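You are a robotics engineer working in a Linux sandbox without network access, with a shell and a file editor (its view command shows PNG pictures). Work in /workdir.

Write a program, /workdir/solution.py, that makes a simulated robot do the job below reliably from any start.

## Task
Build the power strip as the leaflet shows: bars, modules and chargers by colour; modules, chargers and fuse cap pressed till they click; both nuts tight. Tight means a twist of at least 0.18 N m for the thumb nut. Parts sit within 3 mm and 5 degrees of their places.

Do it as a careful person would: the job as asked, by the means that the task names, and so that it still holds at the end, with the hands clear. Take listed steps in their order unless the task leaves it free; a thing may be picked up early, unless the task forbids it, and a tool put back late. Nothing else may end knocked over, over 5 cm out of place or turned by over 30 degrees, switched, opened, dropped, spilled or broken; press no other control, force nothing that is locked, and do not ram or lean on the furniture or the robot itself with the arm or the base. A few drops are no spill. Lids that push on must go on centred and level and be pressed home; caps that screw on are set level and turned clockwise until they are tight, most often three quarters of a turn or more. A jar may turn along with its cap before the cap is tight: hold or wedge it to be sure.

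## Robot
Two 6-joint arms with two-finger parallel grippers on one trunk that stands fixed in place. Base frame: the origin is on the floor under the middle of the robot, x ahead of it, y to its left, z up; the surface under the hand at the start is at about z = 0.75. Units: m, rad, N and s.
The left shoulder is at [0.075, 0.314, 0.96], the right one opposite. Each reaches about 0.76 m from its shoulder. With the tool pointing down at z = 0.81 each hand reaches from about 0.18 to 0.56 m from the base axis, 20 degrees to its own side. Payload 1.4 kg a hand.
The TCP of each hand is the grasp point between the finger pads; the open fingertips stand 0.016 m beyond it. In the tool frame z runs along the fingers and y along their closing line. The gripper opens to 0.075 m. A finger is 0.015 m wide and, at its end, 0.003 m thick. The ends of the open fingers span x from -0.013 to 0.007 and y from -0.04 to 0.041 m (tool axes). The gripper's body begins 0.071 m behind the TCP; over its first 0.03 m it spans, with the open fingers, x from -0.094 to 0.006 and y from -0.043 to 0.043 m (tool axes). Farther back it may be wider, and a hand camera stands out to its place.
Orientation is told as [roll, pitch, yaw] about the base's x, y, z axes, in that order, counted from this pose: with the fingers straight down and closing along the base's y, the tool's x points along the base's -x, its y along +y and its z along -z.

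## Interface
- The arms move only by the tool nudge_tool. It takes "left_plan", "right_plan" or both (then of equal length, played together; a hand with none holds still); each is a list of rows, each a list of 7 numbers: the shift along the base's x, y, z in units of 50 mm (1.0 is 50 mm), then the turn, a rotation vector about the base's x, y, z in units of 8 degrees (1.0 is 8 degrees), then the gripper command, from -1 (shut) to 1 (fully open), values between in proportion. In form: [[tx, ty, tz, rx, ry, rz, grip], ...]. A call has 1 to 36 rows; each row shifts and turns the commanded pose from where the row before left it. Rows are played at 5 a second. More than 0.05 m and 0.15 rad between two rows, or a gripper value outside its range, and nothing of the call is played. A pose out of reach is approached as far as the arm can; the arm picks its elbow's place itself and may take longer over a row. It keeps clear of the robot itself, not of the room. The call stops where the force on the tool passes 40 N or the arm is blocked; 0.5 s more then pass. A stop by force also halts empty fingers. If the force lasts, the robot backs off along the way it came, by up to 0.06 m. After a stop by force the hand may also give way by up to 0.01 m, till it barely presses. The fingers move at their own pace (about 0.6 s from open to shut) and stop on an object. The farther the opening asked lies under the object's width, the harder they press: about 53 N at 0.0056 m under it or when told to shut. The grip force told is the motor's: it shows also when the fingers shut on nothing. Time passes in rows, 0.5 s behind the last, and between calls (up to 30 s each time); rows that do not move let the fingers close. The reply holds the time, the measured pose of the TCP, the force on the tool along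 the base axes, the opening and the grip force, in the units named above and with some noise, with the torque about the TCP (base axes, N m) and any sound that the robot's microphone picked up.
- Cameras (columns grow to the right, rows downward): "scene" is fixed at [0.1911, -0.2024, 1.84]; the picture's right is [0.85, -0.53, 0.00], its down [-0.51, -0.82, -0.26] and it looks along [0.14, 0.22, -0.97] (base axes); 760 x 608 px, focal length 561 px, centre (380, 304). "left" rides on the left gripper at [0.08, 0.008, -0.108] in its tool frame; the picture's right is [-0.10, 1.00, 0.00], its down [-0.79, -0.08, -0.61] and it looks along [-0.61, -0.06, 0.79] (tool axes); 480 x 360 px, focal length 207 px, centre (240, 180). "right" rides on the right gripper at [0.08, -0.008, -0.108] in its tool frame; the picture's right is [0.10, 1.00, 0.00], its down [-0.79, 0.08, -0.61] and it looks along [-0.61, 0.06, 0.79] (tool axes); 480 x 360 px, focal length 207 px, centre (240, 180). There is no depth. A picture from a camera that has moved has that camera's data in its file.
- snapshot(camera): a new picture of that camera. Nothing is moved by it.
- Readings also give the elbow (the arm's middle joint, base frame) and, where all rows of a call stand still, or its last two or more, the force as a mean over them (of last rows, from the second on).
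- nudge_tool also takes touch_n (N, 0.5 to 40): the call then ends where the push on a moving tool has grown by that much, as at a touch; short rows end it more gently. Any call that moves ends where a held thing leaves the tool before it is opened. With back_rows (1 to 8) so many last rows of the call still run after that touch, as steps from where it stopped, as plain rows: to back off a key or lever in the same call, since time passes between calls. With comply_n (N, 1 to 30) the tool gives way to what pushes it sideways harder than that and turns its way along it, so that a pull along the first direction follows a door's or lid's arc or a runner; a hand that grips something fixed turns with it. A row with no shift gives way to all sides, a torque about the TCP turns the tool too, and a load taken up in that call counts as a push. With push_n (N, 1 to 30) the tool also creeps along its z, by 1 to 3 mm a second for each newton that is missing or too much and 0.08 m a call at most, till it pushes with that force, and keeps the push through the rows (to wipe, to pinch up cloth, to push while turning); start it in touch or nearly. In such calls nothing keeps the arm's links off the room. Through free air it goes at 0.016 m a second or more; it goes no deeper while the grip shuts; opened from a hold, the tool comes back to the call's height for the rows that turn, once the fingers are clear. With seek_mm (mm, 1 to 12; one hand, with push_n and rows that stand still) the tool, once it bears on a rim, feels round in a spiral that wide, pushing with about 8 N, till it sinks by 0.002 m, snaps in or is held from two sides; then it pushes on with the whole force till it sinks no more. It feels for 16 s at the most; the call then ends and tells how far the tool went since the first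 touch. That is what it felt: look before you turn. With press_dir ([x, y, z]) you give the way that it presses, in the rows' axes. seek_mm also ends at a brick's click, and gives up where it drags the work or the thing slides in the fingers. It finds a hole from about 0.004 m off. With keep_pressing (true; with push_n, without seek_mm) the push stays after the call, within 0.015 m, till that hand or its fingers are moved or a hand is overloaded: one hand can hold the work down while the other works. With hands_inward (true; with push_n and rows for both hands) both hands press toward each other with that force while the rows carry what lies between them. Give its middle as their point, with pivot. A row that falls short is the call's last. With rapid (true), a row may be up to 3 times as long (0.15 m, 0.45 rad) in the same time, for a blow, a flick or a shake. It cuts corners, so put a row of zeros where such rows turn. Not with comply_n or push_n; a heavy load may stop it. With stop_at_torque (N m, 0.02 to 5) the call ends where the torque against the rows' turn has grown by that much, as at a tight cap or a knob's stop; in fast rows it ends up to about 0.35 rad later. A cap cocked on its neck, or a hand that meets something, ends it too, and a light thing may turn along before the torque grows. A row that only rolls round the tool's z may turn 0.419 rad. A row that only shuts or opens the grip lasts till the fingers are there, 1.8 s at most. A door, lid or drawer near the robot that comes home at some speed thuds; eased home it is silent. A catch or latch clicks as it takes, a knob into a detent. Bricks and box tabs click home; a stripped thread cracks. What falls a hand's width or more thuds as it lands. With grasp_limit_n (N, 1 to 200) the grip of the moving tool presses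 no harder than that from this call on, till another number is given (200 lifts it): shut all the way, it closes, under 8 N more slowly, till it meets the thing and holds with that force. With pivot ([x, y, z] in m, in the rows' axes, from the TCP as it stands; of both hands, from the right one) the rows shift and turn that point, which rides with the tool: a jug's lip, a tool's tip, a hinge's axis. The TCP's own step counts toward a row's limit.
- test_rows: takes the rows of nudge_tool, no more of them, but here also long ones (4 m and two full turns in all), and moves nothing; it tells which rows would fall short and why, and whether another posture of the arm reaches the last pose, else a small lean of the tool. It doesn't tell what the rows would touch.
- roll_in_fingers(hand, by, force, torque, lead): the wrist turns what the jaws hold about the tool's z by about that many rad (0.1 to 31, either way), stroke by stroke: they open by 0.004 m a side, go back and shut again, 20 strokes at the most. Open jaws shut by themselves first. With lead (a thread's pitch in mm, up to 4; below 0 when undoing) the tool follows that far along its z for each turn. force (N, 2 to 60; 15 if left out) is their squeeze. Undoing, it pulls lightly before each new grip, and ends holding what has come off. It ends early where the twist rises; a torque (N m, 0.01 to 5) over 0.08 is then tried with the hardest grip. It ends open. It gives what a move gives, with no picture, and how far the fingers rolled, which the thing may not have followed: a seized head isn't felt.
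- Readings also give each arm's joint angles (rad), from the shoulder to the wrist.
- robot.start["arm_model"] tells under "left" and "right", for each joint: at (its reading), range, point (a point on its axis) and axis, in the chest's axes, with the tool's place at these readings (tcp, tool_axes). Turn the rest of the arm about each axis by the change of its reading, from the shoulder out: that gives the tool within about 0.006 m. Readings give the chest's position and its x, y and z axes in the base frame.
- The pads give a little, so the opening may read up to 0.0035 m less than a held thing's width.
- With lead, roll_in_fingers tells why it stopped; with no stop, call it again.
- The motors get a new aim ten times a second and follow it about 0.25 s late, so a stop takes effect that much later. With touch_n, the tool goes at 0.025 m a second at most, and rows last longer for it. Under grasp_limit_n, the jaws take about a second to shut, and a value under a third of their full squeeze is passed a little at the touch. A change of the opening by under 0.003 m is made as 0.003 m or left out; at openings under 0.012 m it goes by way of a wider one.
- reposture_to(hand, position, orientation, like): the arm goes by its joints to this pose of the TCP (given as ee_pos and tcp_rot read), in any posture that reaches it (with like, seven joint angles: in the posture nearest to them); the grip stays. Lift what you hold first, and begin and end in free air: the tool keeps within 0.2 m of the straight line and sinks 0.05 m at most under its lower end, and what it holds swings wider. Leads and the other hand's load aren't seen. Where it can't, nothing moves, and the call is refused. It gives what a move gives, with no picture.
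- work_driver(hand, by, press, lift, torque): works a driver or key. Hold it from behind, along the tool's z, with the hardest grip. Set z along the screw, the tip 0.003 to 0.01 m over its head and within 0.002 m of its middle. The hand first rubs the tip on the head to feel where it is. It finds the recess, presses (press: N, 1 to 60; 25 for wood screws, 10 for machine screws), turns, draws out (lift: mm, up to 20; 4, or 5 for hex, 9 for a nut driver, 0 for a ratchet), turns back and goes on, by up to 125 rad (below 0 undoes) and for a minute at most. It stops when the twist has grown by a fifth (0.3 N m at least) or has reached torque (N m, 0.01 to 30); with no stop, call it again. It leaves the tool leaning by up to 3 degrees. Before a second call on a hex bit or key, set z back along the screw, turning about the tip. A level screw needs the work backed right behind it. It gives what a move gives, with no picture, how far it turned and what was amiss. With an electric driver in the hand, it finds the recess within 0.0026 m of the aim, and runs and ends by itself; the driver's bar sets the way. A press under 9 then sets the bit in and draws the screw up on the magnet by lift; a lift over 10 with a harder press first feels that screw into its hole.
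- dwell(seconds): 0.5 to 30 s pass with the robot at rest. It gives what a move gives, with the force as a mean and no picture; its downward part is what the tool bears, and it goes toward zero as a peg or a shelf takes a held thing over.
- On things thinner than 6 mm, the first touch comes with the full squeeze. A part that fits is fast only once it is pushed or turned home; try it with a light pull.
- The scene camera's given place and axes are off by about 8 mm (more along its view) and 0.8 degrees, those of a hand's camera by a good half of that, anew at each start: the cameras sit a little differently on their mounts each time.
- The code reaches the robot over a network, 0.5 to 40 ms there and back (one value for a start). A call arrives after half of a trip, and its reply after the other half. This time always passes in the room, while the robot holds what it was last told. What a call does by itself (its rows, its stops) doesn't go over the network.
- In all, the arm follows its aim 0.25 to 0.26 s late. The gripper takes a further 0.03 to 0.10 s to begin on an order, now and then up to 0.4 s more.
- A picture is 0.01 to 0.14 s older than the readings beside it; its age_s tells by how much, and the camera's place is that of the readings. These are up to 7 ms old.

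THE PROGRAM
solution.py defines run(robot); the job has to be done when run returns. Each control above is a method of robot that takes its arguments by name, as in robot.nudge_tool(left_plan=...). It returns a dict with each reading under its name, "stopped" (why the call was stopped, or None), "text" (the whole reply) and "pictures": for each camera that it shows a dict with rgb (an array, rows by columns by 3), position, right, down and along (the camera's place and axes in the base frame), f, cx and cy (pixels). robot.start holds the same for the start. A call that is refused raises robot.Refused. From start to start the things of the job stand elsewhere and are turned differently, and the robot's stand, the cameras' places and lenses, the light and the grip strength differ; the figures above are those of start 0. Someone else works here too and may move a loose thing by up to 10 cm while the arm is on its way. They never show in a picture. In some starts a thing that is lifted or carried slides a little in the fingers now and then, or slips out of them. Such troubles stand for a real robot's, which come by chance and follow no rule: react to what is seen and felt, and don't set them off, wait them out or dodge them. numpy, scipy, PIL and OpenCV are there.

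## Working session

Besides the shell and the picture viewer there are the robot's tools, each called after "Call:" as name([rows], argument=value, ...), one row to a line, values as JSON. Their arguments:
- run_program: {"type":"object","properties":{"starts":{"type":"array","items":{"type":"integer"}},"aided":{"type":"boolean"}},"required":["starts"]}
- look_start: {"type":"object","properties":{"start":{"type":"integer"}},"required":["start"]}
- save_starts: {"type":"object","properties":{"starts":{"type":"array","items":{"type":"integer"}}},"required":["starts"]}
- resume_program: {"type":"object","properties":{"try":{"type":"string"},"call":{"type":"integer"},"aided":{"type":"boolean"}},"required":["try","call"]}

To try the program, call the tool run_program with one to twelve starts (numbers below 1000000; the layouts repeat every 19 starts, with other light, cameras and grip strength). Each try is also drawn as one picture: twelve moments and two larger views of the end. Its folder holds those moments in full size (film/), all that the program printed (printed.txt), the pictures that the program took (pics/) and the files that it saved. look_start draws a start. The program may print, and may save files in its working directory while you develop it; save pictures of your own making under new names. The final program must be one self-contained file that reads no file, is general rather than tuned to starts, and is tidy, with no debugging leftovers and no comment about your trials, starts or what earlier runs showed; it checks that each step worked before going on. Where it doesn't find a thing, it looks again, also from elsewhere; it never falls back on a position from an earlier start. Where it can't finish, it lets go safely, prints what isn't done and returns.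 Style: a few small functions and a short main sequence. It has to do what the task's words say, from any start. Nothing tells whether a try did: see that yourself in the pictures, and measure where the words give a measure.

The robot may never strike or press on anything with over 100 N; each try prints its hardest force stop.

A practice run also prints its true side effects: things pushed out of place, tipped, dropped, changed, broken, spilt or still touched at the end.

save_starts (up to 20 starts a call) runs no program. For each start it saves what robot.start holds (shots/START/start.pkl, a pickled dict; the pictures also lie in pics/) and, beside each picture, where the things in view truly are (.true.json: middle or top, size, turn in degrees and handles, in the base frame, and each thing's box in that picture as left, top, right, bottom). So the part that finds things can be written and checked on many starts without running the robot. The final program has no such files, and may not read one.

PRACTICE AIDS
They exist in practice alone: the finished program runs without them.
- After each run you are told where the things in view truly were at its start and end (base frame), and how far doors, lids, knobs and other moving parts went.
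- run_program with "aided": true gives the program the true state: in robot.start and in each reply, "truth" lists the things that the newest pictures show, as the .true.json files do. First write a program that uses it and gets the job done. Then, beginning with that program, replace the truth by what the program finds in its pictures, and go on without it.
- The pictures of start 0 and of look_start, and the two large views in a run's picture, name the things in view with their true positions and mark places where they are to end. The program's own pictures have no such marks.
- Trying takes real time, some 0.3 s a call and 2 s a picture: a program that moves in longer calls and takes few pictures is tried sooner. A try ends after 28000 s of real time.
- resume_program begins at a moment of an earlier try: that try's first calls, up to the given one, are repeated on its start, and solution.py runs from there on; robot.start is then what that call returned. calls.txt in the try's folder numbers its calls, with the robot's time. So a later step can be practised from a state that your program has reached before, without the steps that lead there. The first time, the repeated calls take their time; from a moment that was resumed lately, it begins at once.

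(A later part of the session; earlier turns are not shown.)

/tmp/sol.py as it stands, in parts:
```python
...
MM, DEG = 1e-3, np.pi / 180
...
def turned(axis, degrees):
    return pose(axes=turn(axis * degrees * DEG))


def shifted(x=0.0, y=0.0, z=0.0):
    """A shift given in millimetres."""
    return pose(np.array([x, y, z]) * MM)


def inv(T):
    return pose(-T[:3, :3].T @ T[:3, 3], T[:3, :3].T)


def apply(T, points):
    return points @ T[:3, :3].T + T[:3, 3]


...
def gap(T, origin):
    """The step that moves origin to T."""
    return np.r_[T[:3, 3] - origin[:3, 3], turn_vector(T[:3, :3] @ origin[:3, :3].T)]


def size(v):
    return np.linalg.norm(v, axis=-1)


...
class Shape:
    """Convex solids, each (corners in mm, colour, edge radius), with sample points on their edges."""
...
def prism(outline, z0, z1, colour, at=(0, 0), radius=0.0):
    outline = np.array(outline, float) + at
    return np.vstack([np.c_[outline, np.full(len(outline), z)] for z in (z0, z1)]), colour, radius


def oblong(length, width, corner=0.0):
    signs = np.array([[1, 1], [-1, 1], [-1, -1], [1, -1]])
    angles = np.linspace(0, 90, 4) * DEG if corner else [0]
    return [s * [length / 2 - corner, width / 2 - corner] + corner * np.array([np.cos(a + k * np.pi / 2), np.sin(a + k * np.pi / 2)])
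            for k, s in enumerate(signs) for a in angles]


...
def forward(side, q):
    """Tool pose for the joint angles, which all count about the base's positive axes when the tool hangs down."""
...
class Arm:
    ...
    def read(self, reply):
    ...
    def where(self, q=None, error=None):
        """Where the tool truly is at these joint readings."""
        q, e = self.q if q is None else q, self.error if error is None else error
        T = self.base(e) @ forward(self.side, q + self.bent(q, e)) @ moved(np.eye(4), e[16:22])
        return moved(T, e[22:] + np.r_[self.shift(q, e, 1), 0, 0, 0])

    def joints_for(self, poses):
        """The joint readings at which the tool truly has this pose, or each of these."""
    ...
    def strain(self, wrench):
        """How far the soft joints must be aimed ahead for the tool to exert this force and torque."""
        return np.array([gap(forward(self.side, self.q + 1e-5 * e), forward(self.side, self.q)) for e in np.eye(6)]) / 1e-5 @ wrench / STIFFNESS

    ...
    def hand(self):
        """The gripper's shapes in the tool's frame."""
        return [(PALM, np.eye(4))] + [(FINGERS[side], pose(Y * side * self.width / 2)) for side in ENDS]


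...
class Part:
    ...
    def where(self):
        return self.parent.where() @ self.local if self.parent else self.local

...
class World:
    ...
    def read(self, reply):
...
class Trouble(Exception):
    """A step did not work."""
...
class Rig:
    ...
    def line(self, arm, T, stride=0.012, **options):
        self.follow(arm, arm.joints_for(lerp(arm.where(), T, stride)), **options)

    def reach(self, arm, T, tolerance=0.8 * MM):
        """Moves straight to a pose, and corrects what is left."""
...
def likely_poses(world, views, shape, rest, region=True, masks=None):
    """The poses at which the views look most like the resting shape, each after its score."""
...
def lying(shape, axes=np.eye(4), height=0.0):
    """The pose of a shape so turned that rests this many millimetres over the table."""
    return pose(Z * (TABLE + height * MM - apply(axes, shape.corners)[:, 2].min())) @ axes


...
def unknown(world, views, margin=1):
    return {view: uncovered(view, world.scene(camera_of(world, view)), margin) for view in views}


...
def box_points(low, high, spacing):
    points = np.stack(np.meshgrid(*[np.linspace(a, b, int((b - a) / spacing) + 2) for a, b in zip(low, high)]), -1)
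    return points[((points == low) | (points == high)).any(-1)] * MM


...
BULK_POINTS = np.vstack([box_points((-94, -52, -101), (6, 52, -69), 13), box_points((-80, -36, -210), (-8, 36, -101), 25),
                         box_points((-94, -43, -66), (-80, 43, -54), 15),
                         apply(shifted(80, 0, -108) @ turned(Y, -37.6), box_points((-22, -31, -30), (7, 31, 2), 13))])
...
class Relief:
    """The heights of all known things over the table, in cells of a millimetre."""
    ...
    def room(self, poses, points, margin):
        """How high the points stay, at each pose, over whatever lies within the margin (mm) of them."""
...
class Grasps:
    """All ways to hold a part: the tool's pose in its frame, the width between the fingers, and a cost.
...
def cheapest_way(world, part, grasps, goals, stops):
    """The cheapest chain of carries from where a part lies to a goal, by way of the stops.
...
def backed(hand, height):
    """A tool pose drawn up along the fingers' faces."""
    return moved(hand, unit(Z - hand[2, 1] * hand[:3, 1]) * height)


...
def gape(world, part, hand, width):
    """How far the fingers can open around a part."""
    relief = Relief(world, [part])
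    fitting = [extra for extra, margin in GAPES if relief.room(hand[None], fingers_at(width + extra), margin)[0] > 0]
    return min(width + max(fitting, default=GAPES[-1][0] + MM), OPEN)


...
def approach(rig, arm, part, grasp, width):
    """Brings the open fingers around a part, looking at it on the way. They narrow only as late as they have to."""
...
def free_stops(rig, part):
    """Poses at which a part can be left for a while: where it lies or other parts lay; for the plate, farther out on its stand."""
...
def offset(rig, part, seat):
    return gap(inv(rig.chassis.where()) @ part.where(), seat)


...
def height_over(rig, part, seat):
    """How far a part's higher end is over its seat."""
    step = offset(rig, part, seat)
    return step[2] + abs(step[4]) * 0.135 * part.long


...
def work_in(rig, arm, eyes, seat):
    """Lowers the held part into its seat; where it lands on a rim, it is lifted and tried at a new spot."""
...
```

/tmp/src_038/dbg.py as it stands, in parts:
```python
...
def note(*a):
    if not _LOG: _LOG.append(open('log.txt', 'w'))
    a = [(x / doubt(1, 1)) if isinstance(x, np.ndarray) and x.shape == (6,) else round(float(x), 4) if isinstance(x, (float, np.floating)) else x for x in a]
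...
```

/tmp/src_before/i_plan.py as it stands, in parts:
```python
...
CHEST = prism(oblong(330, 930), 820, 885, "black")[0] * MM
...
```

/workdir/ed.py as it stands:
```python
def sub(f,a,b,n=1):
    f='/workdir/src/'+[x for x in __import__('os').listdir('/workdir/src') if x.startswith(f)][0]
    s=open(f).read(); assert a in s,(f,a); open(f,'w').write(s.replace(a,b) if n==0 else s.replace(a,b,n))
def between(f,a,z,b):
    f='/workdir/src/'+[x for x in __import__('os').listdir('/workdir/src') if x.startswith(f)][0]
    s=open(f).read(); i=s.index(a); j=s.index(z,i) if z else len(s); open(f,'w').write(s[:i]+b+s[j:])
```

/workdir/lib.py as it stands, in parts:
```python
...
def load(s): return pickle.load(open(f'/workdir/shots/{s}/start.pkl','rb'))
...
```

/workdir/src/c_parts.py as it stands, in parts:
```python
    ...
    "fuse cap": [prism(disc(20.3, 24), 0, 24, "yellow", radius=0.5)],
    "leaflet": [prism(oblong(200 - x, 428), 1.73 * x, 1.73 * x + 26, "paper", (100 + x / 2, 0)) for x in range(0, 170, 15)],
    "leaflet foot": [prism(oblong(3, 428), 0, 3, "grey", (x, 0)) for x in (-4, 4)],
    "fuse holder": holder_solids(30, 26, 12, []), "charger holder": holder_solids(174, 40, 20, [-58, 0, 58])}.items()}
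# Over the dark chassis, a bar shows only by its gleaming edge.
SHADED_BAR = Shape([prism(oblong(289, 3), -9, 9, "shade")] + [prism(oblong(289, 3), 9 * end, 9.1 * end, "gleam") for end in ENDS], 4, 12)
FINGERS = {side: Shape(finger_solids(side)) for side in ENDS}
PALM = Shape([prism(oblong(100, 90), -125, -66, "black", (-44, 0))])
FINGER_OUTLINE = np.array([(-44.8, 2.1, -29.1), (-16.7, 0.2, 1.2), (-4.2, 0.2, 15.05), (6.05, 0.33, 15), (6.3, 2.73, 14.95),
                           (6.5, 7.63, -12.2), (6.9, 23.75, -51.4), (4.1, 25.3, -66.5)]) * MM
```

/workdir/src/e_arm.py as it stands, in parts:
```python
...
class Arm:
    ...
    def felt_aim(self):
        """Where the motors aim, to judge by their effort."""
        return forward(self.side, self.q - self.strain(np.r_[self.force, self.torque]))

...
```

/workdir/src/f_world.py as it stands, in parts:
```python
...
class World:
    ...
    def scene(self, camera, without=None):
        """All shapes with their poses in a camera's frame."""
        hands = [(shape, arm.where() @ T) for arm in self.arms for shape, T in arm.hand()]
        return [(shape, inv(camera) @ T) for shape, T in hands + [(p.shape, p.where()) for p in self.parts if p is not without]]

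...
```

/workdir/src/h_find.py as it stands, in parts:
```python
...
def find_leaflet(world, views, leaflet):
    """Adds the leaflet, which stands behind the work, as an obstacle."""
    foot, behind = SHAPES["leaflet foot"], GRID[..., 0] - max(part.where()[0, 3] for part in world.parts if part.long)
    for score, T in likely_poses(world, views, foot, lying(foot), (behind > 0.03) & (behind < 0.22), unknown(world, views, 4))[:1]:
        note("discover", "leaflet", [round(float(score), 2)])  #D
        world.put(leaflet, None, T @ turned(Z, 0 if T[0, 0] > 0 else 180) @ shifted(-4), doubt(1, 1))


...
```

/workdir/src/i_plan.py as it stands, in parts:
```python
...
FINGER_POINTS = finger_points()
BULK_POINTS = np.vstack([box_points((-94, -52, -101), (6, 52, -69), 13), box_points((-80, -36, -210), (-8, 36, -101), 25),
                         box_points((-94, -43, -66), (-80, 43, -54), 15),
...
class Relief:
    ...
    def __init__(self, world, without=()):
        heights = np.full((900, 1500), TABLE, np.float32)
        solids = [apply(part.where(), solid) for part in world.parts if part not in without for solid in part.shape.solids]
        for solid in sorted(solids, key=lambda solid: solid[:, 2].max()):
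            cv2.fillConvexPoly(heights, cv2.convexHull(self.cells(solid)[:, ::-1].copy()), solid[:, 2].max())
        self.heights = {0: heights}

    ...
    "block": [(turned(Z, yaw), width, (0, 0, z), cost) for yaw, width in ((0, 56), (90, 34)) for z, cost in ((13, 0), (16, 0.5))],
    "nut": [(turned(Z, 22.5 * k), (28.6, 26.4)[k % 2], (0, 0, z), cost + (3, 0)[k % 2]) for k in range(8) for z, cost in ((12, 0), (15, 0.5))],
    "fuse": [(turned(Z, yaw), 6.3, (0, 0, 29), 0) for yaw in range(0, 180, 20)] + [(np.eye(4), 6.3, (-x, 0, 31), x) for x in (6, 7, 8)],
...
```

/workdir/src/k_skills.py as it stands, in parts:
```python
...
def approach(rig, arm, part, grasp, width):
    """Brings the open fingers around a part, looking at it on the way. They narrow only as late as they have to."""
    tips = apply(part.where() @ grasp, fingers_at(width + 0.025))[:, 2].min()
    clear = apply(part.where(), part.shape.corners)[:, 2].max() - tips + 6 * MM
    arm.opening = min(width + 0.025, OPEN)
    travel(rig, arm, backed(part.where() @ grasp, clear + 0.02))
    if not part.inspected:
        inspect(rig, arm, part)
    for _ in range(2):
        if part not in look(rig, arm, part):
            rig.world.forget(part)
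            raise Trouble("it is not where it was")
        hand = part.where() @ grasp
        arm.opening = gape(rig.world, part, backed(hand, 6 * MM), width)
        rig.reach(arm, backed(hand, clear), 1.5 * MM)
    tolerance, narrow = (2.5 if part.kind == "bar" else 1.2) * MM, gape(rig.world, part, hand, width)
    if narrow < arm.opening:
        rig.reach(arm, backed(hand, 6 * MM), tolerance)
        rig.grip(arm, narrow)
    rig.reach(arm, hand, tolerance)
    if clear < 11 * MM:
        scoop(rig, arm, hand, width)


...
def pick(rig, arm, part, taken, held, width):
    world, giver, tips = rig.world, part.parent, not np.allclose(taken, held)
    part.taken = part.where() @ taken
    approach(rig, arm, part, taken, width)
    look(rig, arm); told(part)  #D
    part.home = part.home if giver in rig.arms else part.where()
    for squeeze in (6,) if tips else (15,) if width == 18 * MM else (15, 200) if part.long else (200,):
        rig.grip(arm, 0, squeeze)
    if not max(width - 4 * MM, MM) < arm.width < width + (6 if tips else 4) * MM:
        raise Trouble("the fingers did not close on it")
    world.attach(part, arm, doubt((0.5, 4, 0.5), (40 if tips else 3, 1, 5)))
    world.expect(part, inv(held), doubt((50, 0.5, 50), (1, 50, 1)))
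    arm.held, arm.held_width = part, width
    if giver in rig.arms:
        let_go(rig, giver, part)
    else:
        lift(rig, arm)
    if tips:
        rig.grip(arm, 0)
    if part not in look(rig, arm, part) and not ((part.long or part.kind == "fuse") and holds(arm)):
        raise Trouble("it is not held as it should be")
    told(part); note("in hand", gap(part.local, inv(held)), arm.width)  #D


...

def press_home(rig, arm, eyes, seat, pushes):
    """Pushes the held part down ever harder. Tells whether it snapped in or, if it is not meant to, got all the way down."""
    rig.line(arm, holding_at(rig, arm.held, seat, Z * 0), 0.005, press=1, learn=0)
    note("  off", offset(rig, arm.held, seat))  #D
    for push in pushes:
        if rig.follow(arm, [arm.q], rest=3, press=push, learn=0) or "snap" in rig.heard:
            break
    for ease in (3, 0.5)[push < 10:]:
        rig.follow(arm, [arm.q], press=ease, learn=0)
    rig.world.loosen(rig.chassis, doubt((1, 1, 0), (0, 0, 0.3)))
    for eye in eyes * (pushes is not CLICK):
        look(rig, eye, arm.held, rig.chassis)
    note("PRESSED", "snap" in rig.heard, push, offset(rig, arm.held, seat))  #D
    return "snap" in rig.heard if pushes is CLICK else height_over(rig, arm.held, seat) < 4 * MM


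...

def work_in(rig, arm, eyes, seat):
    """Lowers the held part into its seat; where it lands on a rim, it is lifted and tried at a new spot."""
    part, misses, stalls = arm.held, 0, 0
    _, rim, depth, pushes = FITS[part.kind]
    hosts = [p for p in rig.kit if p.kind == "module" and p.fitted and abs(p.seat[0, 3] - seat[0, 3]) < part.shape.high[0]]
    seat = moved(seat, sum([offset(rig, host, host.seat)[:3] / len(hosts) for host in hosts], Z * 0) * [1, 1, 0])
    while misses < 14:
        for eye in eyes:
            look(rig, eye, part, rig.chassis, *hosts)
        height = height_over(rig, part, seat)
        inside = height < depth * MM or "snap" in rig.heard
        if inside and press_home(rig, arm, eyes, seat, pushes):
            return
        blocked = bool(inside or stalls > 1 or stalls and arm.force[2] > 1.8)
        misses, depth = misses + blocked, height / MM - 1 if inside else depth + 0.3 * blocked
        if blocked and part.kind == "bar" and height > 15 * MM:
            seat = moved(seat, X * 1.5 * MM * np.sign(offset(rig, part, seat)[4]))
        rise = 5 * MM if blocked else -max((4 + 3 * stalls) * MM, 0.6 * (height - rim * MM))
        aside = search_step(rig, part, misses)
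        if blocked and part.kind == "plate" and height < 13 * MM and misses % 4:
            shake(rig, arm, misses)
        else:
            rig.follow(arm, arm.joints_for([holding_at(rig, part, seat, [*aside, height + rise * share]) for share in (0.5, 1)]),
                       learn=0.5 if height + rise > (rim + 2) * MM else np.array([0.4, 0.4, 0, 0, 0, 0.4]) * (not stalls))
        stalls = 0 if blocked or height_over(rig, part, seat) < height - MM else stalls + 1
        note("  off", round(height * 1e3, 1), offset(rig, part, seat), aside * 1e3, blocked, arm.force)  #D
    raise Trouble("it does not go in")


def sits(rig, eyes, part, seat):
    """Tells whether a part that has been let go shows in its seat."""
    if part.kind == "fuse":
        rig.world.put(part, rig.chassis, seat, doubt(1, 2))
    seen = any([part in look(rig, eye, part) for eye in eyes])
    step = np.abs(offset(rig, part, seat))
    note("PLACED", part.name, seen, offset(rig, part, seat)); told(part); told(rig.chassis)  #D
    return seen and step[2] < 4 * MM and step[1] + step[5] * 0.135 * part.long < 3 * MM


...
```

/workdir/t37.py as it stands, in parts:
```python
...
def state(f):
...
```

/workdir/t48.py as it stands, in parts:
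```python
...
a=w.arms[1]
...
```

```bash
cd /workdir && export OMP_NUM_THREADS=1 && cat t51.py && python3 t51.py | cut -c1-170 | tail -75
```

```text
from t37 import *
for f in ['runs/038_start129/state_*over_brown_bar.pkl','runs/038_start129/state_107_over_green_bar.pkl','runs/038_start129/state_*_over_blue_bar.pkl']:
    rig=state(f); a=rig.arms[0]; p=a.held
    print((a.q/DEG).round(), (a.joints_for(holding_at(rig,p,p.seat,Z*0))/DEG).round(), (a.error[6:12]/DEG).round(1), (inv(p.local)@PAD)[:3,3]*1e3, np.arccos(-a.where()[2,2])/DEG)
import re
for d in sorted(glob.glob('runs/03[2468]*')):
    L=open(d+'/log.txt').read().split('\n'); o=[]
    for i,l in enumerate(L):
        if l.startswith('PLACED') and ' bar ' in l:
            try:
                b=eval(L[i+1].split('true ')[1]); c=eval(L[i+2].split('true ')[1]); y=c['yaw']*DEG; e=(np.array(b['centre'])-c['centre'])*1e3
                o.append('%s %.0f,%.0f z%.0f t%d'%(l.split()[1],e[0]*np.cos(y)+e[1]*np.sin(y),-e[0]*np.sin(y)+e[1]*np.cos(y)-BARS[l.split()[1]],b['centre'][2]*1e3,b['tilt'])+' '+re.sub(' +',' ',l[l.index('['):]))
            except Exception as ex: o.append('?')
    print(d[5:],' | '.join(o))
[-45.  46.  78.  60.   1. -37.] [-45.  50.  81.  52.   2. -37.] [ 0.2 -0.2  0.1 -3.4 -2.1 -4.1] [-0.08   0.037 -0.647] 0.3026225724631393
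[-43.  48.  73.  61.   1. -39.] [-43.  53.  76.  54.   1. -39.] [ 0.1 -0.1  0.3 -3.5 -2.  -4. ] [ 1.143  0.076 -1.019] 0.054497581182429276
[-41.  52.  67.  64.   1. -41.] [-41.  55.  71.  57.   1. -41.] [ 0.  -0.3  0.4 -3.5 -2.  -4. ] [ 0.363 -0.07   2.076] 0.33723396683253076
032_start57 brown 0,-0 z767 t0 [-0.2 0.5 1.6 -0.5 0.3 0. ] | green 2,-1 z767 t0 [ 2.2 -0.3 0.4 -0.7 -1.5 0.2] | blue 2,-0 z767 t0 [ 0.9 0.4 -0.2 0.2 -0.7 0. ]
032_start58 brown 1,-0 z767 t0 [-0.2 0.2 -2.1 0.4 -1.2 0.1]
032_start60 
032_start62 
032_start64 brown -2,0 z767 t0 [-0.3 -0.1 -0.4 0.2 0.7 0.2]
032_start68 
032_start74 
032_start75 brown 0,-0 z767 t0 [ 0.6 -0.5 -0. -1. -2.6 0.1] | green 0,0 z767 t0 [-1. -0.2 1.2 -0.7 -1.8 0.1] | blue -1,-1 z767 t0 [ 1.4 -0.5 2.2 0.4 0.7 -0. ]
034_start77 brown -2,7 z766 t40 [-1.4 1.7 -3.8 0.9 -0.1 -0.1] | green -2,0 z767 t0 [-1.3 -0.3 0.7 -1.4 -0.1 0. ] | blue -1,0 z767 t0 [-0.1 0.1 0. 0.2 -0.2 0. ]
034_start79 brown 0,-0 z767 t0 [ 0.4 -0.3 0. 0.2 -0.2 0.1] | green 1,-0 z767 t0 [ 0.1 -0.3 0.1 -0. 0.7 -0.1] | blue -0,0 z767 t0 [ 0.1 0.5 -0.2 1.4 -0.4 -0.1]
034_start81 brown 1,-0 z767 t0 [ 0.6 -0. -0.4 0.4 -0.1 0. ] | green -1,0 z767 t0 [-0.9 -0.3 0.5 1.2 -0.1 -0.1] | blue -1,0 z767 t0 [-0.9 0. -0.4 2.5 -0.2 0. ]
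034_start83 brown -1,-0 z767 t0 [-0.6 -0.5 -0. -0.5 0.3 -0. ]
034_start85 brown 0,-0 z767 t0 [ 0.8 -0.1 -0.9 0.8 -0.3 -0. ] | green -2,0 z767 t0 [-0.8 -0.1 0.3 -0.1 -0.2 0.2] | blue -0,-1 z767 t0 [ 0. -0.2 0.6 1.2 -0.4 -0.2]
034_start86 brown 1,-0 z767 t0 [ 1.1 -0. -0.3 1.1 -0.2 -0. ]
034_start87 brown 0,-0 z767 t0 [ 1. 0. 1. -0.7 0.2 0.1] | green 0,0 z767 t0 [ 0.2 -0.3 0.7 1.1 -0.1 0.1] | blue 1,-1 z767 t0 [ 0.9 0.1 0.2 1.8 -0.3 -0.1]
034_start90 brown 0,-0 z767 t0 [ 0.2 -0.4 0.6 0.2 -0. 0.1] | green -2,-1 z767 t0 [-1.7 -0.3 0.1 0.1 -0.2 0. ] | blue -1,-1 z767 t0 [-0.3 -0.3 0.1 1.3 -0.4 -0.1]
034_start92 brown 2,-0 z767 t0 [ 2.6 -0.1 -0.6 0.8 -0.1 0.1] | green 0,0 z767 t0 [-0.1 0.1 0.9 2. 0. 0.1] | blue 2,-0 z767 t0 [ 0.9 0.5 0.1 1.2 -0.4 -0.1]
034_start93 brown 1,-0 z767 t0 [ 1. -0.2 0.7 0.7 -0.2 0. ] | green -2,0 z767 t0 [-1.9 -0.1 -0.8 0.2 -0.4 0. ] | blue 1,-1 z767 t0 [ 1.6 0. 0.3 1.6 -0.3 -0. ]
036_start100 brown 0,-0 z767 t0 [ 0.3 0.1 -0.5 0.2 0. 0.2] | green 0,0 z767 t0 [ 0.6 -0.2 1. -0.2 0. -0.1] | blue -1,0 z767 t0 [ 0.2 -0.4 -0.3 1.5 -0.4 -0. ]
036_start102 brown -2,0 z767 t0 [-1.6 -0.3 -0.3 -0.5 0.2 0.2]
036_start104 brown 1,-0 z767 t0 [ 1. -0.1 -0.4 0.2 -0.1 0.1] | green 1,-0 z767 t0 [-0.4 -0.2 0.7 1.3 -0.1 -0. ] | blue -0,0 z767 t0 [-0. 0.4 -0.1 1. -0.3 -0.1]
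036_start105 brown 1,-0 z767 t0 [ 0.3 -0.4 -0.6 0.3 -0.2 0. ] | green 0,0 z767 t0 [0.2 0.1 0.6 0.7 0.1 0. ] | blue 1,-0 z767 t0 [ 1.1 -0. 0.1 0.3 -0.3 -0.2]
036_start106 brown 1,-0 z767 t0 [-0.8 -0. 0.1 -0.4 -0. 0.1] | green -0,-1 z767 t0 [-0.4 -0.5 0.4 0.7 -0.2 -0.1] | blue -1,-1 z767 t0 [-0.4 -0.3 0. 0.5 -0.3 -0.1]
036_start107 brown -1,0 z767 t0 [-2. 0.1 0.8 0.5 -0. -0. ] | green 1,-0 z767 t0 [-0.4 -0.2 0.2 -0.2 -0.2 0. ] | blue 1,-0 z767 t0 [ 0.5 0.2 0.3 0.2 -0.4 0.1]
036_start113 brown 1,-0 z767 t0 [-0.8 -0.5 -0.6 -1.2 -0.1 0.2]
036_start96 brown -2,-1 z767 t0 [ 0. -0.7 -0.4 0.1 -0.1 0.1] | green 1,-0 z767 t0 [-1.5 0. 0.7 1.5 -0. -0.1] | blue -2,0 z767 t0 [-0.9 -0.4 0. 1.3 -0.4 -0. ]
036_start98 brown 1,-0 z767 t0 [ 0.7 -0.5 1. -0.3 -0. 0.1] | green -2,-1 z767 t0 [-0.1 -0.5 -0.4 -0.1 0.4 -0. ] | blue -0,0 z767 t0 [-0.3 0.2 0.5 1. -0.2 0. ]
036_start99 brown -1,0 z767 t0 [-0.6 0.4 0.4 0.2 -0. 0. ] | green 1,-1 z767 t0 [ 0.5 -0.1 1.1 0.1 -0.1 0. ] | blue 2,-1 z767 t0 [ 0.1 -0.3 0.6 0.2 -0.1 -0. ]
038_start116 brown 1,-0 z767 t0 [ 0.2 -0.2 0.9 0.1 0.1 0.2] | green 1,-0 z767 t0 [-0.1 0.5 0.8 0.6 -0.1 -0. ] | blue 1,-0 z767 t0 [ 1.4 0.1 0.5 0.5 -0.3 0.1]
038_start117 brown 1,-0 z767 t0 [ 0.5 -0.2 0.4 0. -0.2 0.1] | green 0,0 z767 t0 [-0.4 0.1 0.3 -0.4 0.5 -0. ] | blue -1,0 z767 t0 [ 0. 0.3 0.7 0.5 -0.1 0.1]
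038_start119 brown 1,-0 z767 t0 [ 0.7 0.2 -0.9 -0. 0. 0.1] | green -1,0 z767 t0 [-0.8 -0.2 1. 0.5 -0.1 -0.1] | blue -2,0 z767 t0 [ 0.6 -0.1 -0.3 0.7 -0.4 -0.1]
038_start121 brown -2,0 z767 t0 [-0.8 -0.5 -0.3 -0.4 0. 0.1] | green 1,-0 z767 t0 [ 0.7 0. 0.3 0. -0.9 0.2] | blue -1,-1 z767 t0 [-0.4 -0.5 0.9 -0.2 -0. 0. ]
038_start124 brown 1,-0 z767 t0 [ 0.8 -0.3 -0.7 0.5 -0.1 0.2] | green 1,-0 z767 t0 [ 1.1 -0.2 0.6 1.1 -0. 0.1] | blue -2,-1 z767 t0 [-1.8 -0.2 0.1 0.4 -0.3 -0.1]
038_start125 brown 1,-0 z767 t0 [ 0.7 -0.2 1.2 -0.4 -0.1 0.1] | green 1,-1 z767 t0 [-0.4 -0.4 0.7 1. -0. -0.1] | blue -1,0 z767 t0 [-1.9 0.2 -0.2 0.5 -0.4 0. ]
038_start127 brown 1,-0 z767 t0 [ 0.4 0. 0.9 0. -0. 0. ] | green 1,-0 z767 t0 [ 0.6 -0. 0.8 -0.3 -0.2 0.1] | blue 1,-1 z767 t0 [ 0.9 -0.4 0.4 -0.1 -0.5 -0. ]
038_start129 brown 1,-0 z767 t0 [ 0.7 -0.3 0.2 -0.1 -0.2 0.1] | green 1,-7 z766 t40 [-0.8 -1.9 -3.6 -1.7 -0.2 -0. ] | blue 2,1 z767 t0 [ 0.9 0.3 1. 0. -0. 0. ]
038_start131 brown 0,-0 z767 t0 [-0.7 -0.3 0.6 0.3 -0.1 0.1] | green 1,-0 z767 t0 [-1. -0.4 0.3 -0.6 -0.2 0.1] | blue 1,-1 z767 t0 [ 0.2 -0.4 0.5 -0. -0.5 -0. ]
038_start132 brown 1,-1 z767 t0 [-1.1 -0.8 -0.9 -0.2 -0. 0.1]
```

```bash
cd /workdir && export OMP_NUM_THREADS=1 && cat > t53.py <<'E'
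import glob,re,numpy as np
rows=[]
for d in sorted(glob.glob('runs/03[2468]*')):
    L=open(d+'/log.txt').read().split('\n'); last=None
    for i,l in enumerate(L):
        if l.startswith('PRESSED'): last=l
        if l.startswith('PLACED') and ' bar ' in l:
            v=np.array(last[last.index('[')+1:last.index(']')].split(),float)
            rows.append((round(abs(v[1])+abs(v[5])*2.356,2),d[5:],l.split()[1],v.tolist()))
for r in sorted(rows)[-14:]: print(r)
E
python3 t53.py; ./st 034_start77 'over brown' 60 'see|route|play' 170 | head -50
```

```text
(np.float64(1.04), '036_start100', 'blue', [0.1, -0.8, 0.1, 1.2, -0.5, -0.1])
(np.float64(1.07), '038_start125', 'green', [-0.3, -0.6, 0.5, 0.5, -0.3, -0.2])
(np.float64(1.11), '032_start75', 'green', [-0.9, -0.4, 1.2, -0.6, 0.6, 0.3])
(np.float64(1.24), '034_start77', 'green', [-1.5, -1.0, 0.1, -2.0, 0.4, -0.1])
(np.float64(1.3), '038_start132', 'brown', [-1.1, -1.3, 0.1, -0.8, -0.2, -0.0])
(np.float64(1.34), '034_start92', 'brown', [2.8, 0.4, -0.1, -0.5, -1.1, -0.4])
(np.float64(1.37), '034_start87', 'brown', [1.9, -0.9, 1.3, -1.2, -0.7, -0.2])
(np.float64(1.4), '034_start81', 'green', [-0.6, -1.4, 0.2, 0.3, -0.1, -0.0])
(np.float64(1.54), '036_start96', 'brown', [-0.1, -1.3, 1.2, -0.1, -0.6, -0.1])
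(np.float64(1.67), '032_start75', 'blue', [0.1, -1.2, 2.2, 0.1, -0.3, -0.2])
(np.float64(2.11), '036_start96', 'green', [1.3, 0.7, 0.3, 0.5, -0.9, -0.6])
(np.float64(2.4), '034_start77', 'brown', [-0.3, 2.4, 0.8, 1.4, -0.1, 0.0])
(np.float64(2.91), '034_start77', 'blue', [0.7, -2.2, 1.2, 0.3, -0.4, -0.3])
(np.float64(4.55), '038_start129', 'green', [0.6, -2.9, -0.2, -0.6, -1.7, -0.7])
discover brown bar [0.63, 0.42, 0.39, 0.39, 0.38]
discover brown bar [0.65, 0.14, 0.14, 0.13, 0.12]
guess brown bar [652.5 165. 760.5] [0. 0. 1.] 0.8421
guess brown bar [652.5 165. 751.6] [0. 1. 0.] 0.6879
guess brown bar [655. 170. 760.5] [0. 0. 1.] 0.8474
guess brown bar [655. 170. 751.6] [0. 1. 0.] 0.6846
discover green bar [0.41, 0.35, 0.3, 0.29, 0.26]
discover green bar [0.79, 0.29, 0.21, 0.18, 0.18]
guess green bar [685. 170. 760.5] [0. 0. 1.] 0.7246
guess green bar [685. 170. 751.6] [0. 1. 0.] 0.4718
guess green bar [620. 170. 760.5] [0. 0. 1.] 0.1973
guess green bar [620. 170. 751.6] [0. 1. 0.] 0.1418
guess green bar [625. 112.5 760.5] [0. 0. 1.] 0.1037
guess green bar [625. 112.5 751.6] [0. 1. 0.] 0.1014
guess green bar [617.5 232.5 760.5] [0. 0. 1.] 0.1052
guess green bar [617.5 232.5 751.6] [0. 1. 0.] 0.1324
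guess green bar [627.5 65. 760.5] [0. 0. 1.] 0.0755
guess green bar [627.5 65. 751.6] [0. 1. 0.] 0.0778
guess green bar [690. 167.5 760.5] [0. 0. 1.] 0.7235
guess green bar [690. 167.5 751.6] [0. 1. 0.] 0.4734
discover blue bar [0.44, 0.42, 0.41, 0.41, 0.41]
discover blue bar [0.79, 0.26, 0.26, 0.26, 0.25]
guess blue bar [632.5 -90. 760.5] [0. 0. 1.] 0.0822
guess blue bar [632.5 -90. 751.6] [0. 1. 0.] 0.2044
guess blue bar [615. -90. 760.5] [0. 0. 1.] 0.1829
guess blue bar [615. -90. 751.6] [0. 1. 0.] 0.1177
guess blue bar [605. 422.5 760.5] [0. 0. 1.] 0.1244
guess blue bar [605. 422.5 751.6] [0. 1. 0.] 0.0937
guess blue bar [577.5 417.5 760.5] [0. 0. 1.] 0.1162
guess blue bar [577.5 417.5 751.6] [0. 1. 0.] 0.0761
guess blue bar [697.5 200. 760.5] [0. 0. 1.] 0.1138
guess blue bar [697.5 200. 751.6] [0. 1. 0.] 0.1007
guess blue bar [620. 165. 760.5] [0. 0. 1.] 0.7176
guess blue bar [620. 165. 751.6] [0. 1. 0.] 0.469
discover fuse cap [0.79, 0.76, 0.32, 0.29, 0.19]
guess fuse cap [712.5 415. 750. ] [0. 0. 1.] 0.9568
guess fuse cap [697.5 405. 750. ] [0. 0. 1.] 0.9656
discover leaflet [0.44]
discover thumb nut [0.78, 0.67, 0.59, 0.57, 0.56]
guess thumb nut [462.5 -512.5 750. ] [0. 0. 1.] 0.9088
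guess thumb nut [575. -312.5 750. ] [0. 0. 1.] 0.8014
discover thumb nut [0.67, 0.59, 0.58, 0.56, 0.55]
guess thumb nut [575. -312.5 750. ] [0. 0. 1.] 0.7977
guess thumb nut [397.5 -7.5 750. ] [0. 0. 1.] 0.3152
guess thumb nut [402.5 -55. 750. ] [0. 0. 1.] 0.2898
guess thumb nut [407.5 -107.5 750. ] [0. 0. 1.] 0.2266
guess thumb nut [392.5 42.5 750. ] [0. 0. 1.] 0.2846
discover white module [0.68, 0.35, 0.27, 0.25, 0.25]
guess white module [452.5 380. 750. ] [0. 0. 1.] 0.8503
guess white module [452.5 380. 750. ] [0. 0. 1.] 0.6674
```

```bash
cd /workdir && ls runs/038_start124 | head -8; ls runs/038_start124/film | head -20; python3 - <<'E'
import json,glob
f=glob.glob('/workdir/shots/10/pics/*scene*.true.json')[0]
for t in json.load(open(f)) if isinstance(json.load(open(f)),list) else json.load(open(f)).get('things'):
    print({k:v for k,v in t.items() if k in('name','centre','size','yaw','top')})
E
```

```text
calls.txt
film
film.png
log.txt
pics
printed.txt
shots.pkl
solution.py
00_0s.png
01_46s.png
02_140s.png
03_194s.png
04_313s.png
05_434s.png
06_674s.png
07_925s.png
08_1142s.png
09_1338s.png
10_1647s.png
11_1834s.png
{'name': 'strip chassis', 'centre': [0.488, 0.121, 0.784], 'size': [0.39, 0.074, 0.069], 'yaw': -87.0}
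{'name': 'brown bus bar', 'centre': [0.596, 0.312, 0.761], 'size': [0.289, 0.003, 0.018], 'yaw': -87.0}
{'name': 'green bus bar', 'centre': [0.678, 0.267, 0.759], 'size': [0.289, 0.003, 0.018], 'yaw': -99.0}
{'name': 'blue bus bar', 'centre': [0.563, 0.31, 0.761], 'size': [0.289, 0.003, 0.018], 'yaw': -87.0}
{'name': 'module deck', 'centre': [0.622, -0.085, 0.766], 'size': [0.38, 0.056, 0.009], 'yaw': -90.0}
{'name': 'face plate', 'centre': [0.372, 0.109, 0.764], 'size': [0.38, 0.058, 0.004], 'yaw': -86.0}
{'name': 'end block', 'centre': [0.389, -0.133, 0.76], 'size': [0.034, 0.056, 0.02], 'yaw': -92.0}
{'name': 'end block', 'centre': [0.39, -0.351, 0.76], 'size': [0.034, 0.056, 0.02], 'yaw': -104.0}
{'name': 'cartridge fuse', 'centre': [0.498, 0.457, 0.769], 'size': [0.006, 0.006, 0.032], 'yaw': -87.0}
{'name': 'fuse module', 'centre': [0.435, 0.49, 0.766], 'size': [0.044, 0.044, 0.032], 'yaw': -44.0}
{'name': 'lamp module', 'centre': [0.412, 0.399, 0.765], 'size': [0.044, 0.044, 0.031], 'yaw': -67.0}
{'name': 'white socket module', 'centre': [0.337, 0.458, 0.764], 'size': [0.044, 0.044, 0.028], 'yaw': -25.0}
{'name': 'red socket module', 'centre': [0.51, 0.398, 0.764], 'size': [0.044, 0.044, 0.028], 'yaw': 1.0}
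{'name': 'blue socket module', 'centre': [0.341, 0.384, 0.764], 'size': [0.044, 0.044, 0.028], 'yaw': -90.0}
{'name': 'usb module', 'centre': [0.331, 0.593, 0.764], 'size': [0.044, 0.044, 0.028], 'yaw': -124.0}
{'name': 'thumb nut', 'centre': [0.463, -0.107, 0.758], 'size': [0.029, 0.029, 0.017], 'yaw': -19.0}
```

```bash
cd /workdir && python3 - <<'E'
import cv2,numpy as np
a=cv2.imread('runs/038_start124/film/10_1647s.png'); b=cv2.imread('runs/038_start124/film/11_1834s.png'); print(a.shape)
cv2.imwrite('v/a.png',np.hstack([a,b]))
E
```

```text
(400, 640, 3)
```

View /workdir/v/a.png

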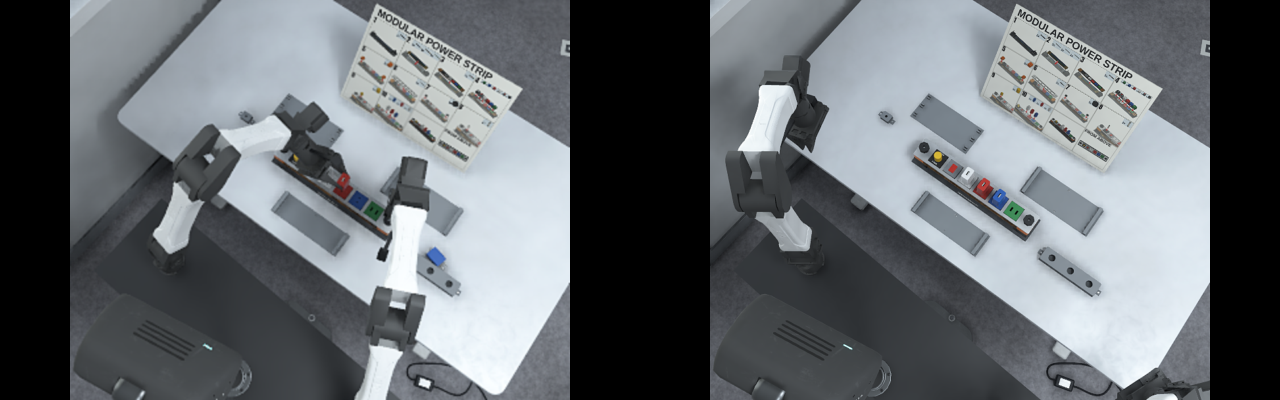

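```bash
cd /workdir && export OMP_NUM_THREADS=1 && python3 - <<'E'
from ed import *
# 1 far bar
sub('k_','''looking at it on the way. They narrow only as late as they have to."""''','''looking at it on the way."""''')
sub('k_','gape(rig.world, part, backed(hand, 6 * MM), width)','gape(rig.world, part, hand, width)')
between('k_','    tolerance, narrow = (2.5','    if clear < 11 * MM:','''    rig.reach(arm, hand, (2.5 if part.kind == "bar" else 1.2) * MM)
''')
sub('k_','''    part.taken = part.where() @ taken
    approach(rig, arm, part, taken, width)
''','''    part.taken, leans = part.where() @ taken, size(gap(taken, held)[3:]) > 14 * DEG
    approach(rig, arm, part, taken @ shifted(z=-6 * leans), width)
    if leans:
        rig.line(arm, part.where() @ taken, press=2, learn=0)
''')
# 2 chest
sub('c_','FINGER_OUTLINE =','CHEST = Shape([prism(oblong(326, 900), 820, 880, "black")], 20)\nFINGER_OUTLINE =')
sub('f_','''        hands = [(shape, arm.where() @ T) for arm in self.arms for shape, T in arm.hand()]
        return [(shape, inv(camera) @ T) for shape, T in hands +''','''        robot = [(shape, arm.where() @ T) for arm in self.arms for shape, T in arm.hand()] + [(CHEST, np.eye(4))]
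        return [(shape, inv(camera) @ T) for shape, T in robot +''')
# 4 stalls
sub('k_','part, misses, stalls = arm.held, 0, 0','part, misses, stalls, last = arm.held, 0, 0, np.inf')
sub('k_','''    while misses < 14:
        for eye''','''    while misses < 14:
        felt = height_over(rig, part, seat)
        for eye''')
sub('k_','''        inside = height < depth''','''        stalls = 0 if max(felt, height) < last - MM else stalls + 1
        inside = height < depth''')
sub('k_','X * 1.5 * MM * np.sign(offset','X * 2.5 * MM * np.sign(offset')
sub('k_','''        stalls = 0 if blocked or height_over(rig, part, seat) < height - MM else stalls + 1
''','''        last = np.inf if blocked else height
''')
sub('k_','''def press_home(''','''def astray(rig, part, seat):
    """How far a part's farther end is beside its seat."""
    step = np.abs(offset(rig, part, seat))
    return step[1] + step[5] * 0.135 * part.long


def press_home(''')
sub('k_','''    step = np.abs(offset(rig, part, seat))
    note("PLACED"''','''    note("PLACED"''')
sub('k_','''    return seen and step[2] < 4 * MM and step[1] + step[5] * 0.135 * part.long < 3 * MM''','''    return seen and np.hypot(astray(rig, part, seat), 0.75 * offset(rig, part, seat)[2]) < (2.4 if part.kind == "bar" else 3.3) * MM''')
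sub('k_','''    work_in(rig, arm, eyes, seat)
''','''    work_in(rig, arm, eyes, seat)
    if part.kind == "bar" and astray(rig, part, seat) > 2 * MM:
        raise Trouble("it has missed its clips")
''')
# 5
sub('e_','''to judge by their effort."""
        return forward(self.side, self.q - self.strain(np.r_[self.force, self.torque]))''','''to judge by their upright effort; the rest is mostly friction."""
        return forward(self.side, self.q - self.strain(np.r_[self.force * Z, self.torque * Z]))''')
# 6 stands
sub('c_','FINGERS = {','''# What is left standing where the deck and the plate lay.
STAND = prism(oblong(236, 80), -12, 4, "grey")[0] * MM
FINGERS = {''')
sub('i_','''        for solid in sorted(solids,''','''        solids += [apply(part.home, STAND) for part in world.parts if part.fitted and part.kind in ("deck", "plate")]
        for solid in sorted(solids,''')
# 3 leaflet
sub('c_','''"leaflet": [prism(oblong(200 - x, 428), 1.73 * x, 1.73 * x + 26, "paper", (100 + x / 2, 0)) for x in range(0, 170, 15)]''','''"leaflet": [prism(oblong(200 - x, 422), 1.73 * x, 1.73 * x + 9, "paper", (100 + x / 2, 0)) for x in range(0, 176, 5)]''')
sub('h_','''    for score, T in likely_poses(world, views, foot, lying(foot), (behind > 0.03) & (behind < 0.22), unknown(world, views, 4))[:1]:
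''','''    found = likely_poses(world, views, foot, lying(foot), (behind > 0.03) & (behind < 0.22), unknown(world, views, 4))
    for score, T in [guess for guess in found if abs(guess[1][0, 0]) > 0.8][:1]:
''')
sub('i_','box_points((-94, -52, -101), (6, 52, -69), 13)','box_points((-94, -46, -101), (6, 46, -69), 13)')
sub('i_','''"nut": [(turned(Z, 22.5 * k), (28.6, 26.4)[k % 2], (0, 0, z), cost + (3, 0)[k % 2]) for k in range(8) for z, cost in ((12, 0), (15, 0.5))],''','''"nut": [(turned(Z, 11.25 * k), (28.6, 28, 26.4, 28)[k % 4], (0, 0, z), cost + (3, 4, 0, 4)[k % 4])
            for k in range(16) for z, cost in ((12, 0), (15, 0.5))],''')
E
cat lib.py | head -30; cat src/dbg.py | head -60
```

```text
import pickle, json, numpy as np, cv2
def load(s): return pickle.load(open(f'/workdir/shots/{s}/start.pkl','rb'))
def truth(s):
    T={}
    for c in ('scene','left','right'):
        for t in json.load(open(f'/workdir/shots/{s}/pics/000_{c}.true.json'))['things']:
            T[(t['name'],tuple(t['centre']))]=t
    return list(T.values())
def proj(p,P):
    d=np.asarray(P,float)-p['position']
    z=d@p['along']
    return np.stack([p['cx']+p['f']*(d@p['right'])/z,p['cy']+p['f']*(d@p['down'])/z],-1)
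def ortho(p,x0,x1,y0,y1,z,res):
    xs=np.arange(x1,x0,-res); ys=np.arange(y1,y0,-res)
    Y,X=np.meshgrid(ys,xs)
    uv=proj(p,np.stack([X,Y,np.full_like(X,z)],-1)).astype(np.float32)
    return cv2.remap(p['rgb'],uv[...,0]-.5,uv[...,1]-.5,cv2.INTER_CUBIC)
def save(n,im): cv2.imwrite('/workdir/v/'+n,np.ascontiguousarray(im[...,::-1]) if im.ndim==3 else im)
def readpic(path):
    p=json.load(open(path.replace('.png','.json')))
    p={k:(np.array(v) if isinstance(v,list) else v) for k,v in p.items()}
    p['rgb']=cv2.imread(path)[...,::-1].copy()
    return p
def montage(ims,cols):
    h=max(i.shape[0] for i in ims); w=max(i.shape[1] for i in ims)
    rows=(len(ims)+cols-1)//cols
    M=np.zeros((rows*h,cols*w,3),np.uint8)
    for k,i in enumerate(ims):
        M[k//cols*h:k//cols*h+i.shape[0],k%cols*w:k%cols*w+i.shape[1]]=i
    return M
import pickle, copy
_LOG = []
_TW = []
_SHOTS = []
np.set_printoptions(precision=1, suppress=True, linewidth=200)
def note(*a):
    if not _LOG: _LOG.append(open('log.txt', 'w'))
    a = [(x / doubt(1, 1)) if isinstance(x, np.ndarray) and x.shape == (6,) else round(float(x), 4) if isinstance(x, (float, np.floating)) else x for x in a]
    print(*a, file=_LOG[0], flush=True)
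_CALLS = [0]
_TRUTH = {}
class Spy:
    def __init__(s, r): s.r = r; s.start = r.start; s.Refused = r.Refused
    def __getattr__(s, n):
        def f(**k):
            _CALLS[0] += 1
            r = getattr(s.r, n)(**k)
            if 'truth' in r: _TRUTH['t'] = r['truth']
            return r
        return f
def played(arm, rows, options, reply):
    extra = [l for l in reply['text'].split('\n') if not l.startswith(('left_', 'right_', 'chest', 'clock', 'left joints', 'right joints'))]
    note('#%d' % _CALLS[0], reply['clock'], arm.name[0], len(rows), options or '', 'at', arm.where()[:3, 3] * 1e3, 'lag', gap(arm.aim, arm.reading)[:3] * 1e3, 'F', arm.force, 'w', arm.width * 1e3, *(['felt', gap(arm.felt_aim(), arm.aim)] if size(gap(arm.felt_aim(), arm.aim)[:3]) > 0.009 else []), *extra)
def shot(rig, arm, picture):
    w = rig.world
    _SHOTS.append(dict(call=_CALLS[0], arm=arm.name, pic={**picture, 'rgb': cv2.imencode('.png', picture['rgb'])[1]}, truth=_TRUTH.get('t'), cov=w.cov.astype(np.float64),
        arms=[{k: copy.copy(v) if k != 'held' else (w.parts.index(v) if v else None) for k, v in a.__dict__.items()} for a in w.arms],
        parts=[dict(name=p.name, local=p.local.copy(), slot=p.slot, parent=None if p.parent is None else (w.arms + w.parts).index(p.parent)) for p in w.parts]))
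    note('#%d' % _CALLS[0], 'shot', len(_SHOTS) - 1, arm.name)
    with open('shots.pkl', 'ab') as f: pickle.dump(_SHOTS[-1], f)
    _SHOTS[-1] = None


import io, base64
class _P(pickle.Pickler):
    def persistent_id(s, o):
        if isinstance(o, type) and globals().get(o.__name__) is o and o.__module__ == World.__module__: return ('g', o.__name__)
        if o is SHADED_BAR: return ('g', 'SHADED_BAR')
        if isinstance(o, Shape): return ('s', [k for k, v in SHAPES.items() if v is o][0])
        if isinstance(o, Spy): return ('r', 0)
def keep(name, *state):
    with open('state_%d_%s.pkl' % (_CALLS[0], name.replace(' ', '_')), 'wb') as f: _P(f).dump((_CALLS[0], state))
    import resource; note('KEEP', _CALLS[0], name, 'RSS', resource.getrusage(resource.RUSAGE_SELF).ru_maxrss // 1024, 'cpu', round(time.process_time()))
def revive(robot, data):
    class U(pickle.Unpickler):
        def persistent_load(s, p): return globals()[p[1]] if p[0] == 'g' else SHAPES[p[1]] if p[0] == 's' else robot
    _CALLS[0], state = U(io.BytesIO(data)).load()
    return state
_NM = {'strip chassis': 'chassis', 'module deck': 'deck', 'fuse module': 'black module', 'lamp module': 'grey module', 'usb module': 'green module', 'cartridge fuse': 'fuse'}
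def _nm(n): return _NM.get(n, n.replace(' bus', '').replace(' socket', '').replace(' test', ''))
def told(part):
    c = apply(part.where(), (part.shape.low + part.shape.high) / 2)
    m = sorted([t for t in _TRUTH.get('t') or [] if _nm(t['name']) == part.name], key=lambda t: size(c - t['centre']))
    note('  TRUE', part.name, 'est', c * 1e3, round(heading(part.where()[:3, 0]), 1), 'true', {k: v for k, v in m[0].items() if k not in ('name', 'box')} if m else None)
```

```bash
cd /workdir && export OMP_NUM_THREADS=1 && python3 - <<'E'
from ed import *
sub('c_','''    "leaflet": [prism(oblong(200 - x, 422), 1.73 * x, 1.73 * x + 9, "paper", (100 + x / 2, 0)) for x in range(0, 176, 5)],
''','')
sub('c_','''# Over the dark chassis''','''SHAPES["leaflet"] = Shape([prism(oblong(200 - x, 422), 1.73 * x, 1.73 * x + 9, "paper", (100 + x / 2, 0)) for x in range(0, 176, 5)], 20)
# Over the dark chassis''')
E
cat > t54.py <<'E'
from t37 import *
rig=state('runs/038_start131/state_668_face*'); w=rig.world
for part,places in rig.steps[:2]:
    print(part.name, part.where()[:3,3])
    try:
        t=time.time()
        arm,g,i=cheapest_way(w,part,Grasps(part),[rig.chassis.where()@s for s in places],free_stops(rig,part))
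        h=part.where()@g[0]
        R=Relief(w,[part])
        print(arm.name,g[2],i,len(places),(arm.joints_for(h)/DEG).round(),np.arccos(-h[2,2])/DEG,R.room(h[None],BULK_POINTS,7),R.room(h[None],BULK_POINTS,12),R.room(h[None],BULK_POINTS,0),time.time()-t)
    except Trouble as e: print(e)
print(open('log.txt').read()[-400:])
E
python3 t54.py; python3 t48.py | cut -c1-150 | awk 'NR<5 || !/inf/' | head -30; grep -n "def visible_edges" -A22 src/d_view.py
```

```text
thumb nut [ 0.721 -0.212  0.75 ]
right 0.0286 12 24 [ 2. 75. 48.  6. 28. 19.] 56.98172741632417 [0.002] [-0.014] [0.002] 8.923296689987183
thumb nut [ 0.455 -0.556  0.75 ]
right 0.0264 11 24 [-34.  65.  53.  61.  -2. -19.] 3.4064535995100305 [0.079] [0.079] [0.079] 3.644782304763794
way thumb nut 26.9937 [(1, 3603, 13)] 24 24
way thumb nut 3.0442 [(1, 2885, 12)] 24 2

[[ 0.153 -0.988  0.002  0.721]
 [ 0.988  0.153 -0.002 -0.212]
 [ 0.002  0.003  1.     0.75 ]
 [ 0.     0.     0.     1.   ]]
4480 141
3603 0.0286 [ 0.  0. 15.] 57 3.6 [9.655] [1.8] [5.4] [ 2. 75. 48.  6. 28. 19.] 752.0 755.0
3918 0.028 [-4.  3. 15.] 57 9.9 [9.986] [1.7] [5.4] [-0. 83. 31. 22. 39. 30.] 752.0 755.0
3883 0.028 [ 0.  0. 15.] 57 13.4 [9.982] [1.7] [5.4] [-0. 84. 28. 23. 38. 30.] 752.0 755.0
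55:def visible_edges(view, shape, T, others=(), most=500):
56-    """The edge points of a shape at T that nothing hides from the view."""
57-    points, faces = apply(T, shape.points), shape.faces @ T[:3, :3].T
58-    facing = np.einsum("nfk,nk->nf", faces, points) < 0
59-    rim, outward = facing[:, 0] != facing[:, 1], unit(faces.sum(1))
60-    sharp = (faces[:, 0] * faces[:, 1]).sum(1) < 0.8
61-    keep = np.flatnonzero((rim | (sharp & facing.all(1))) & (points[:, 2] > 0.02) & view.inside(view.pixels(points)))
62-    keep = keep[np.argsort(np.random.default_rng(0).random(len(keep)) * points[keep, 2] ** 2)[:3 * most]]
63-    points, outward, radius = points[keep], outward[keep], shape.radius[keep] * sharp[keep, None]
64-    side = unit(np.cross(points, shape.tangents[keep] @ T[:3, :3].T))
65-    side *= np.where((side * outward).sum(1) < 0, -1, 1)[:, None]
66-    across = unit(side[:, :2])
67-    probes = view.pixels(points) + np.array([-1.3, -0.25, 0.25, 1.3])[:, None, None] * across
68-    depth, colour = first_hit(view, [(shape, T), *others], probes.reshape(-1, 2))
69-    depth, colour = depth.reshape(4, -1) - points[:, 2], colour.reshape(4, -1, 3)
70-    slack = np.where(sharp[keep], 1.5, 6) * points[:, 2] / view.focal
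71-    contrast = (colour[2] + colour[3] - colour[0] - colour[1]) / 2 @ OPPONENT.T
72-    bend = np.abs(depth[0] - depth[1] - depth[2] + depth[3]) + np.abs(depth[1] - depth[2] - (depth[0] - depth[3]) / 5.2)
73-    own = (colour[1] == shape.colours[shape.owner[keep]]).all(1)
74-    good = own & (depth[1:3].min(0) > -slack) & (depth.min(0) > -6 * slack) & ((size(contrast) > 0.05) | (bend > 0.4 * slack))
75-    contrast[(colour[1:3] == COLOURS["chrome"]).all(2).any(0)] = 0
76-    contrast[(colour[1:3] == COLOURS["brass"]).all(2).any(0), 0] = 0
77-    points += radius * (np.where(rim[keep, None], side, outward) - 1.41 * outward)
```

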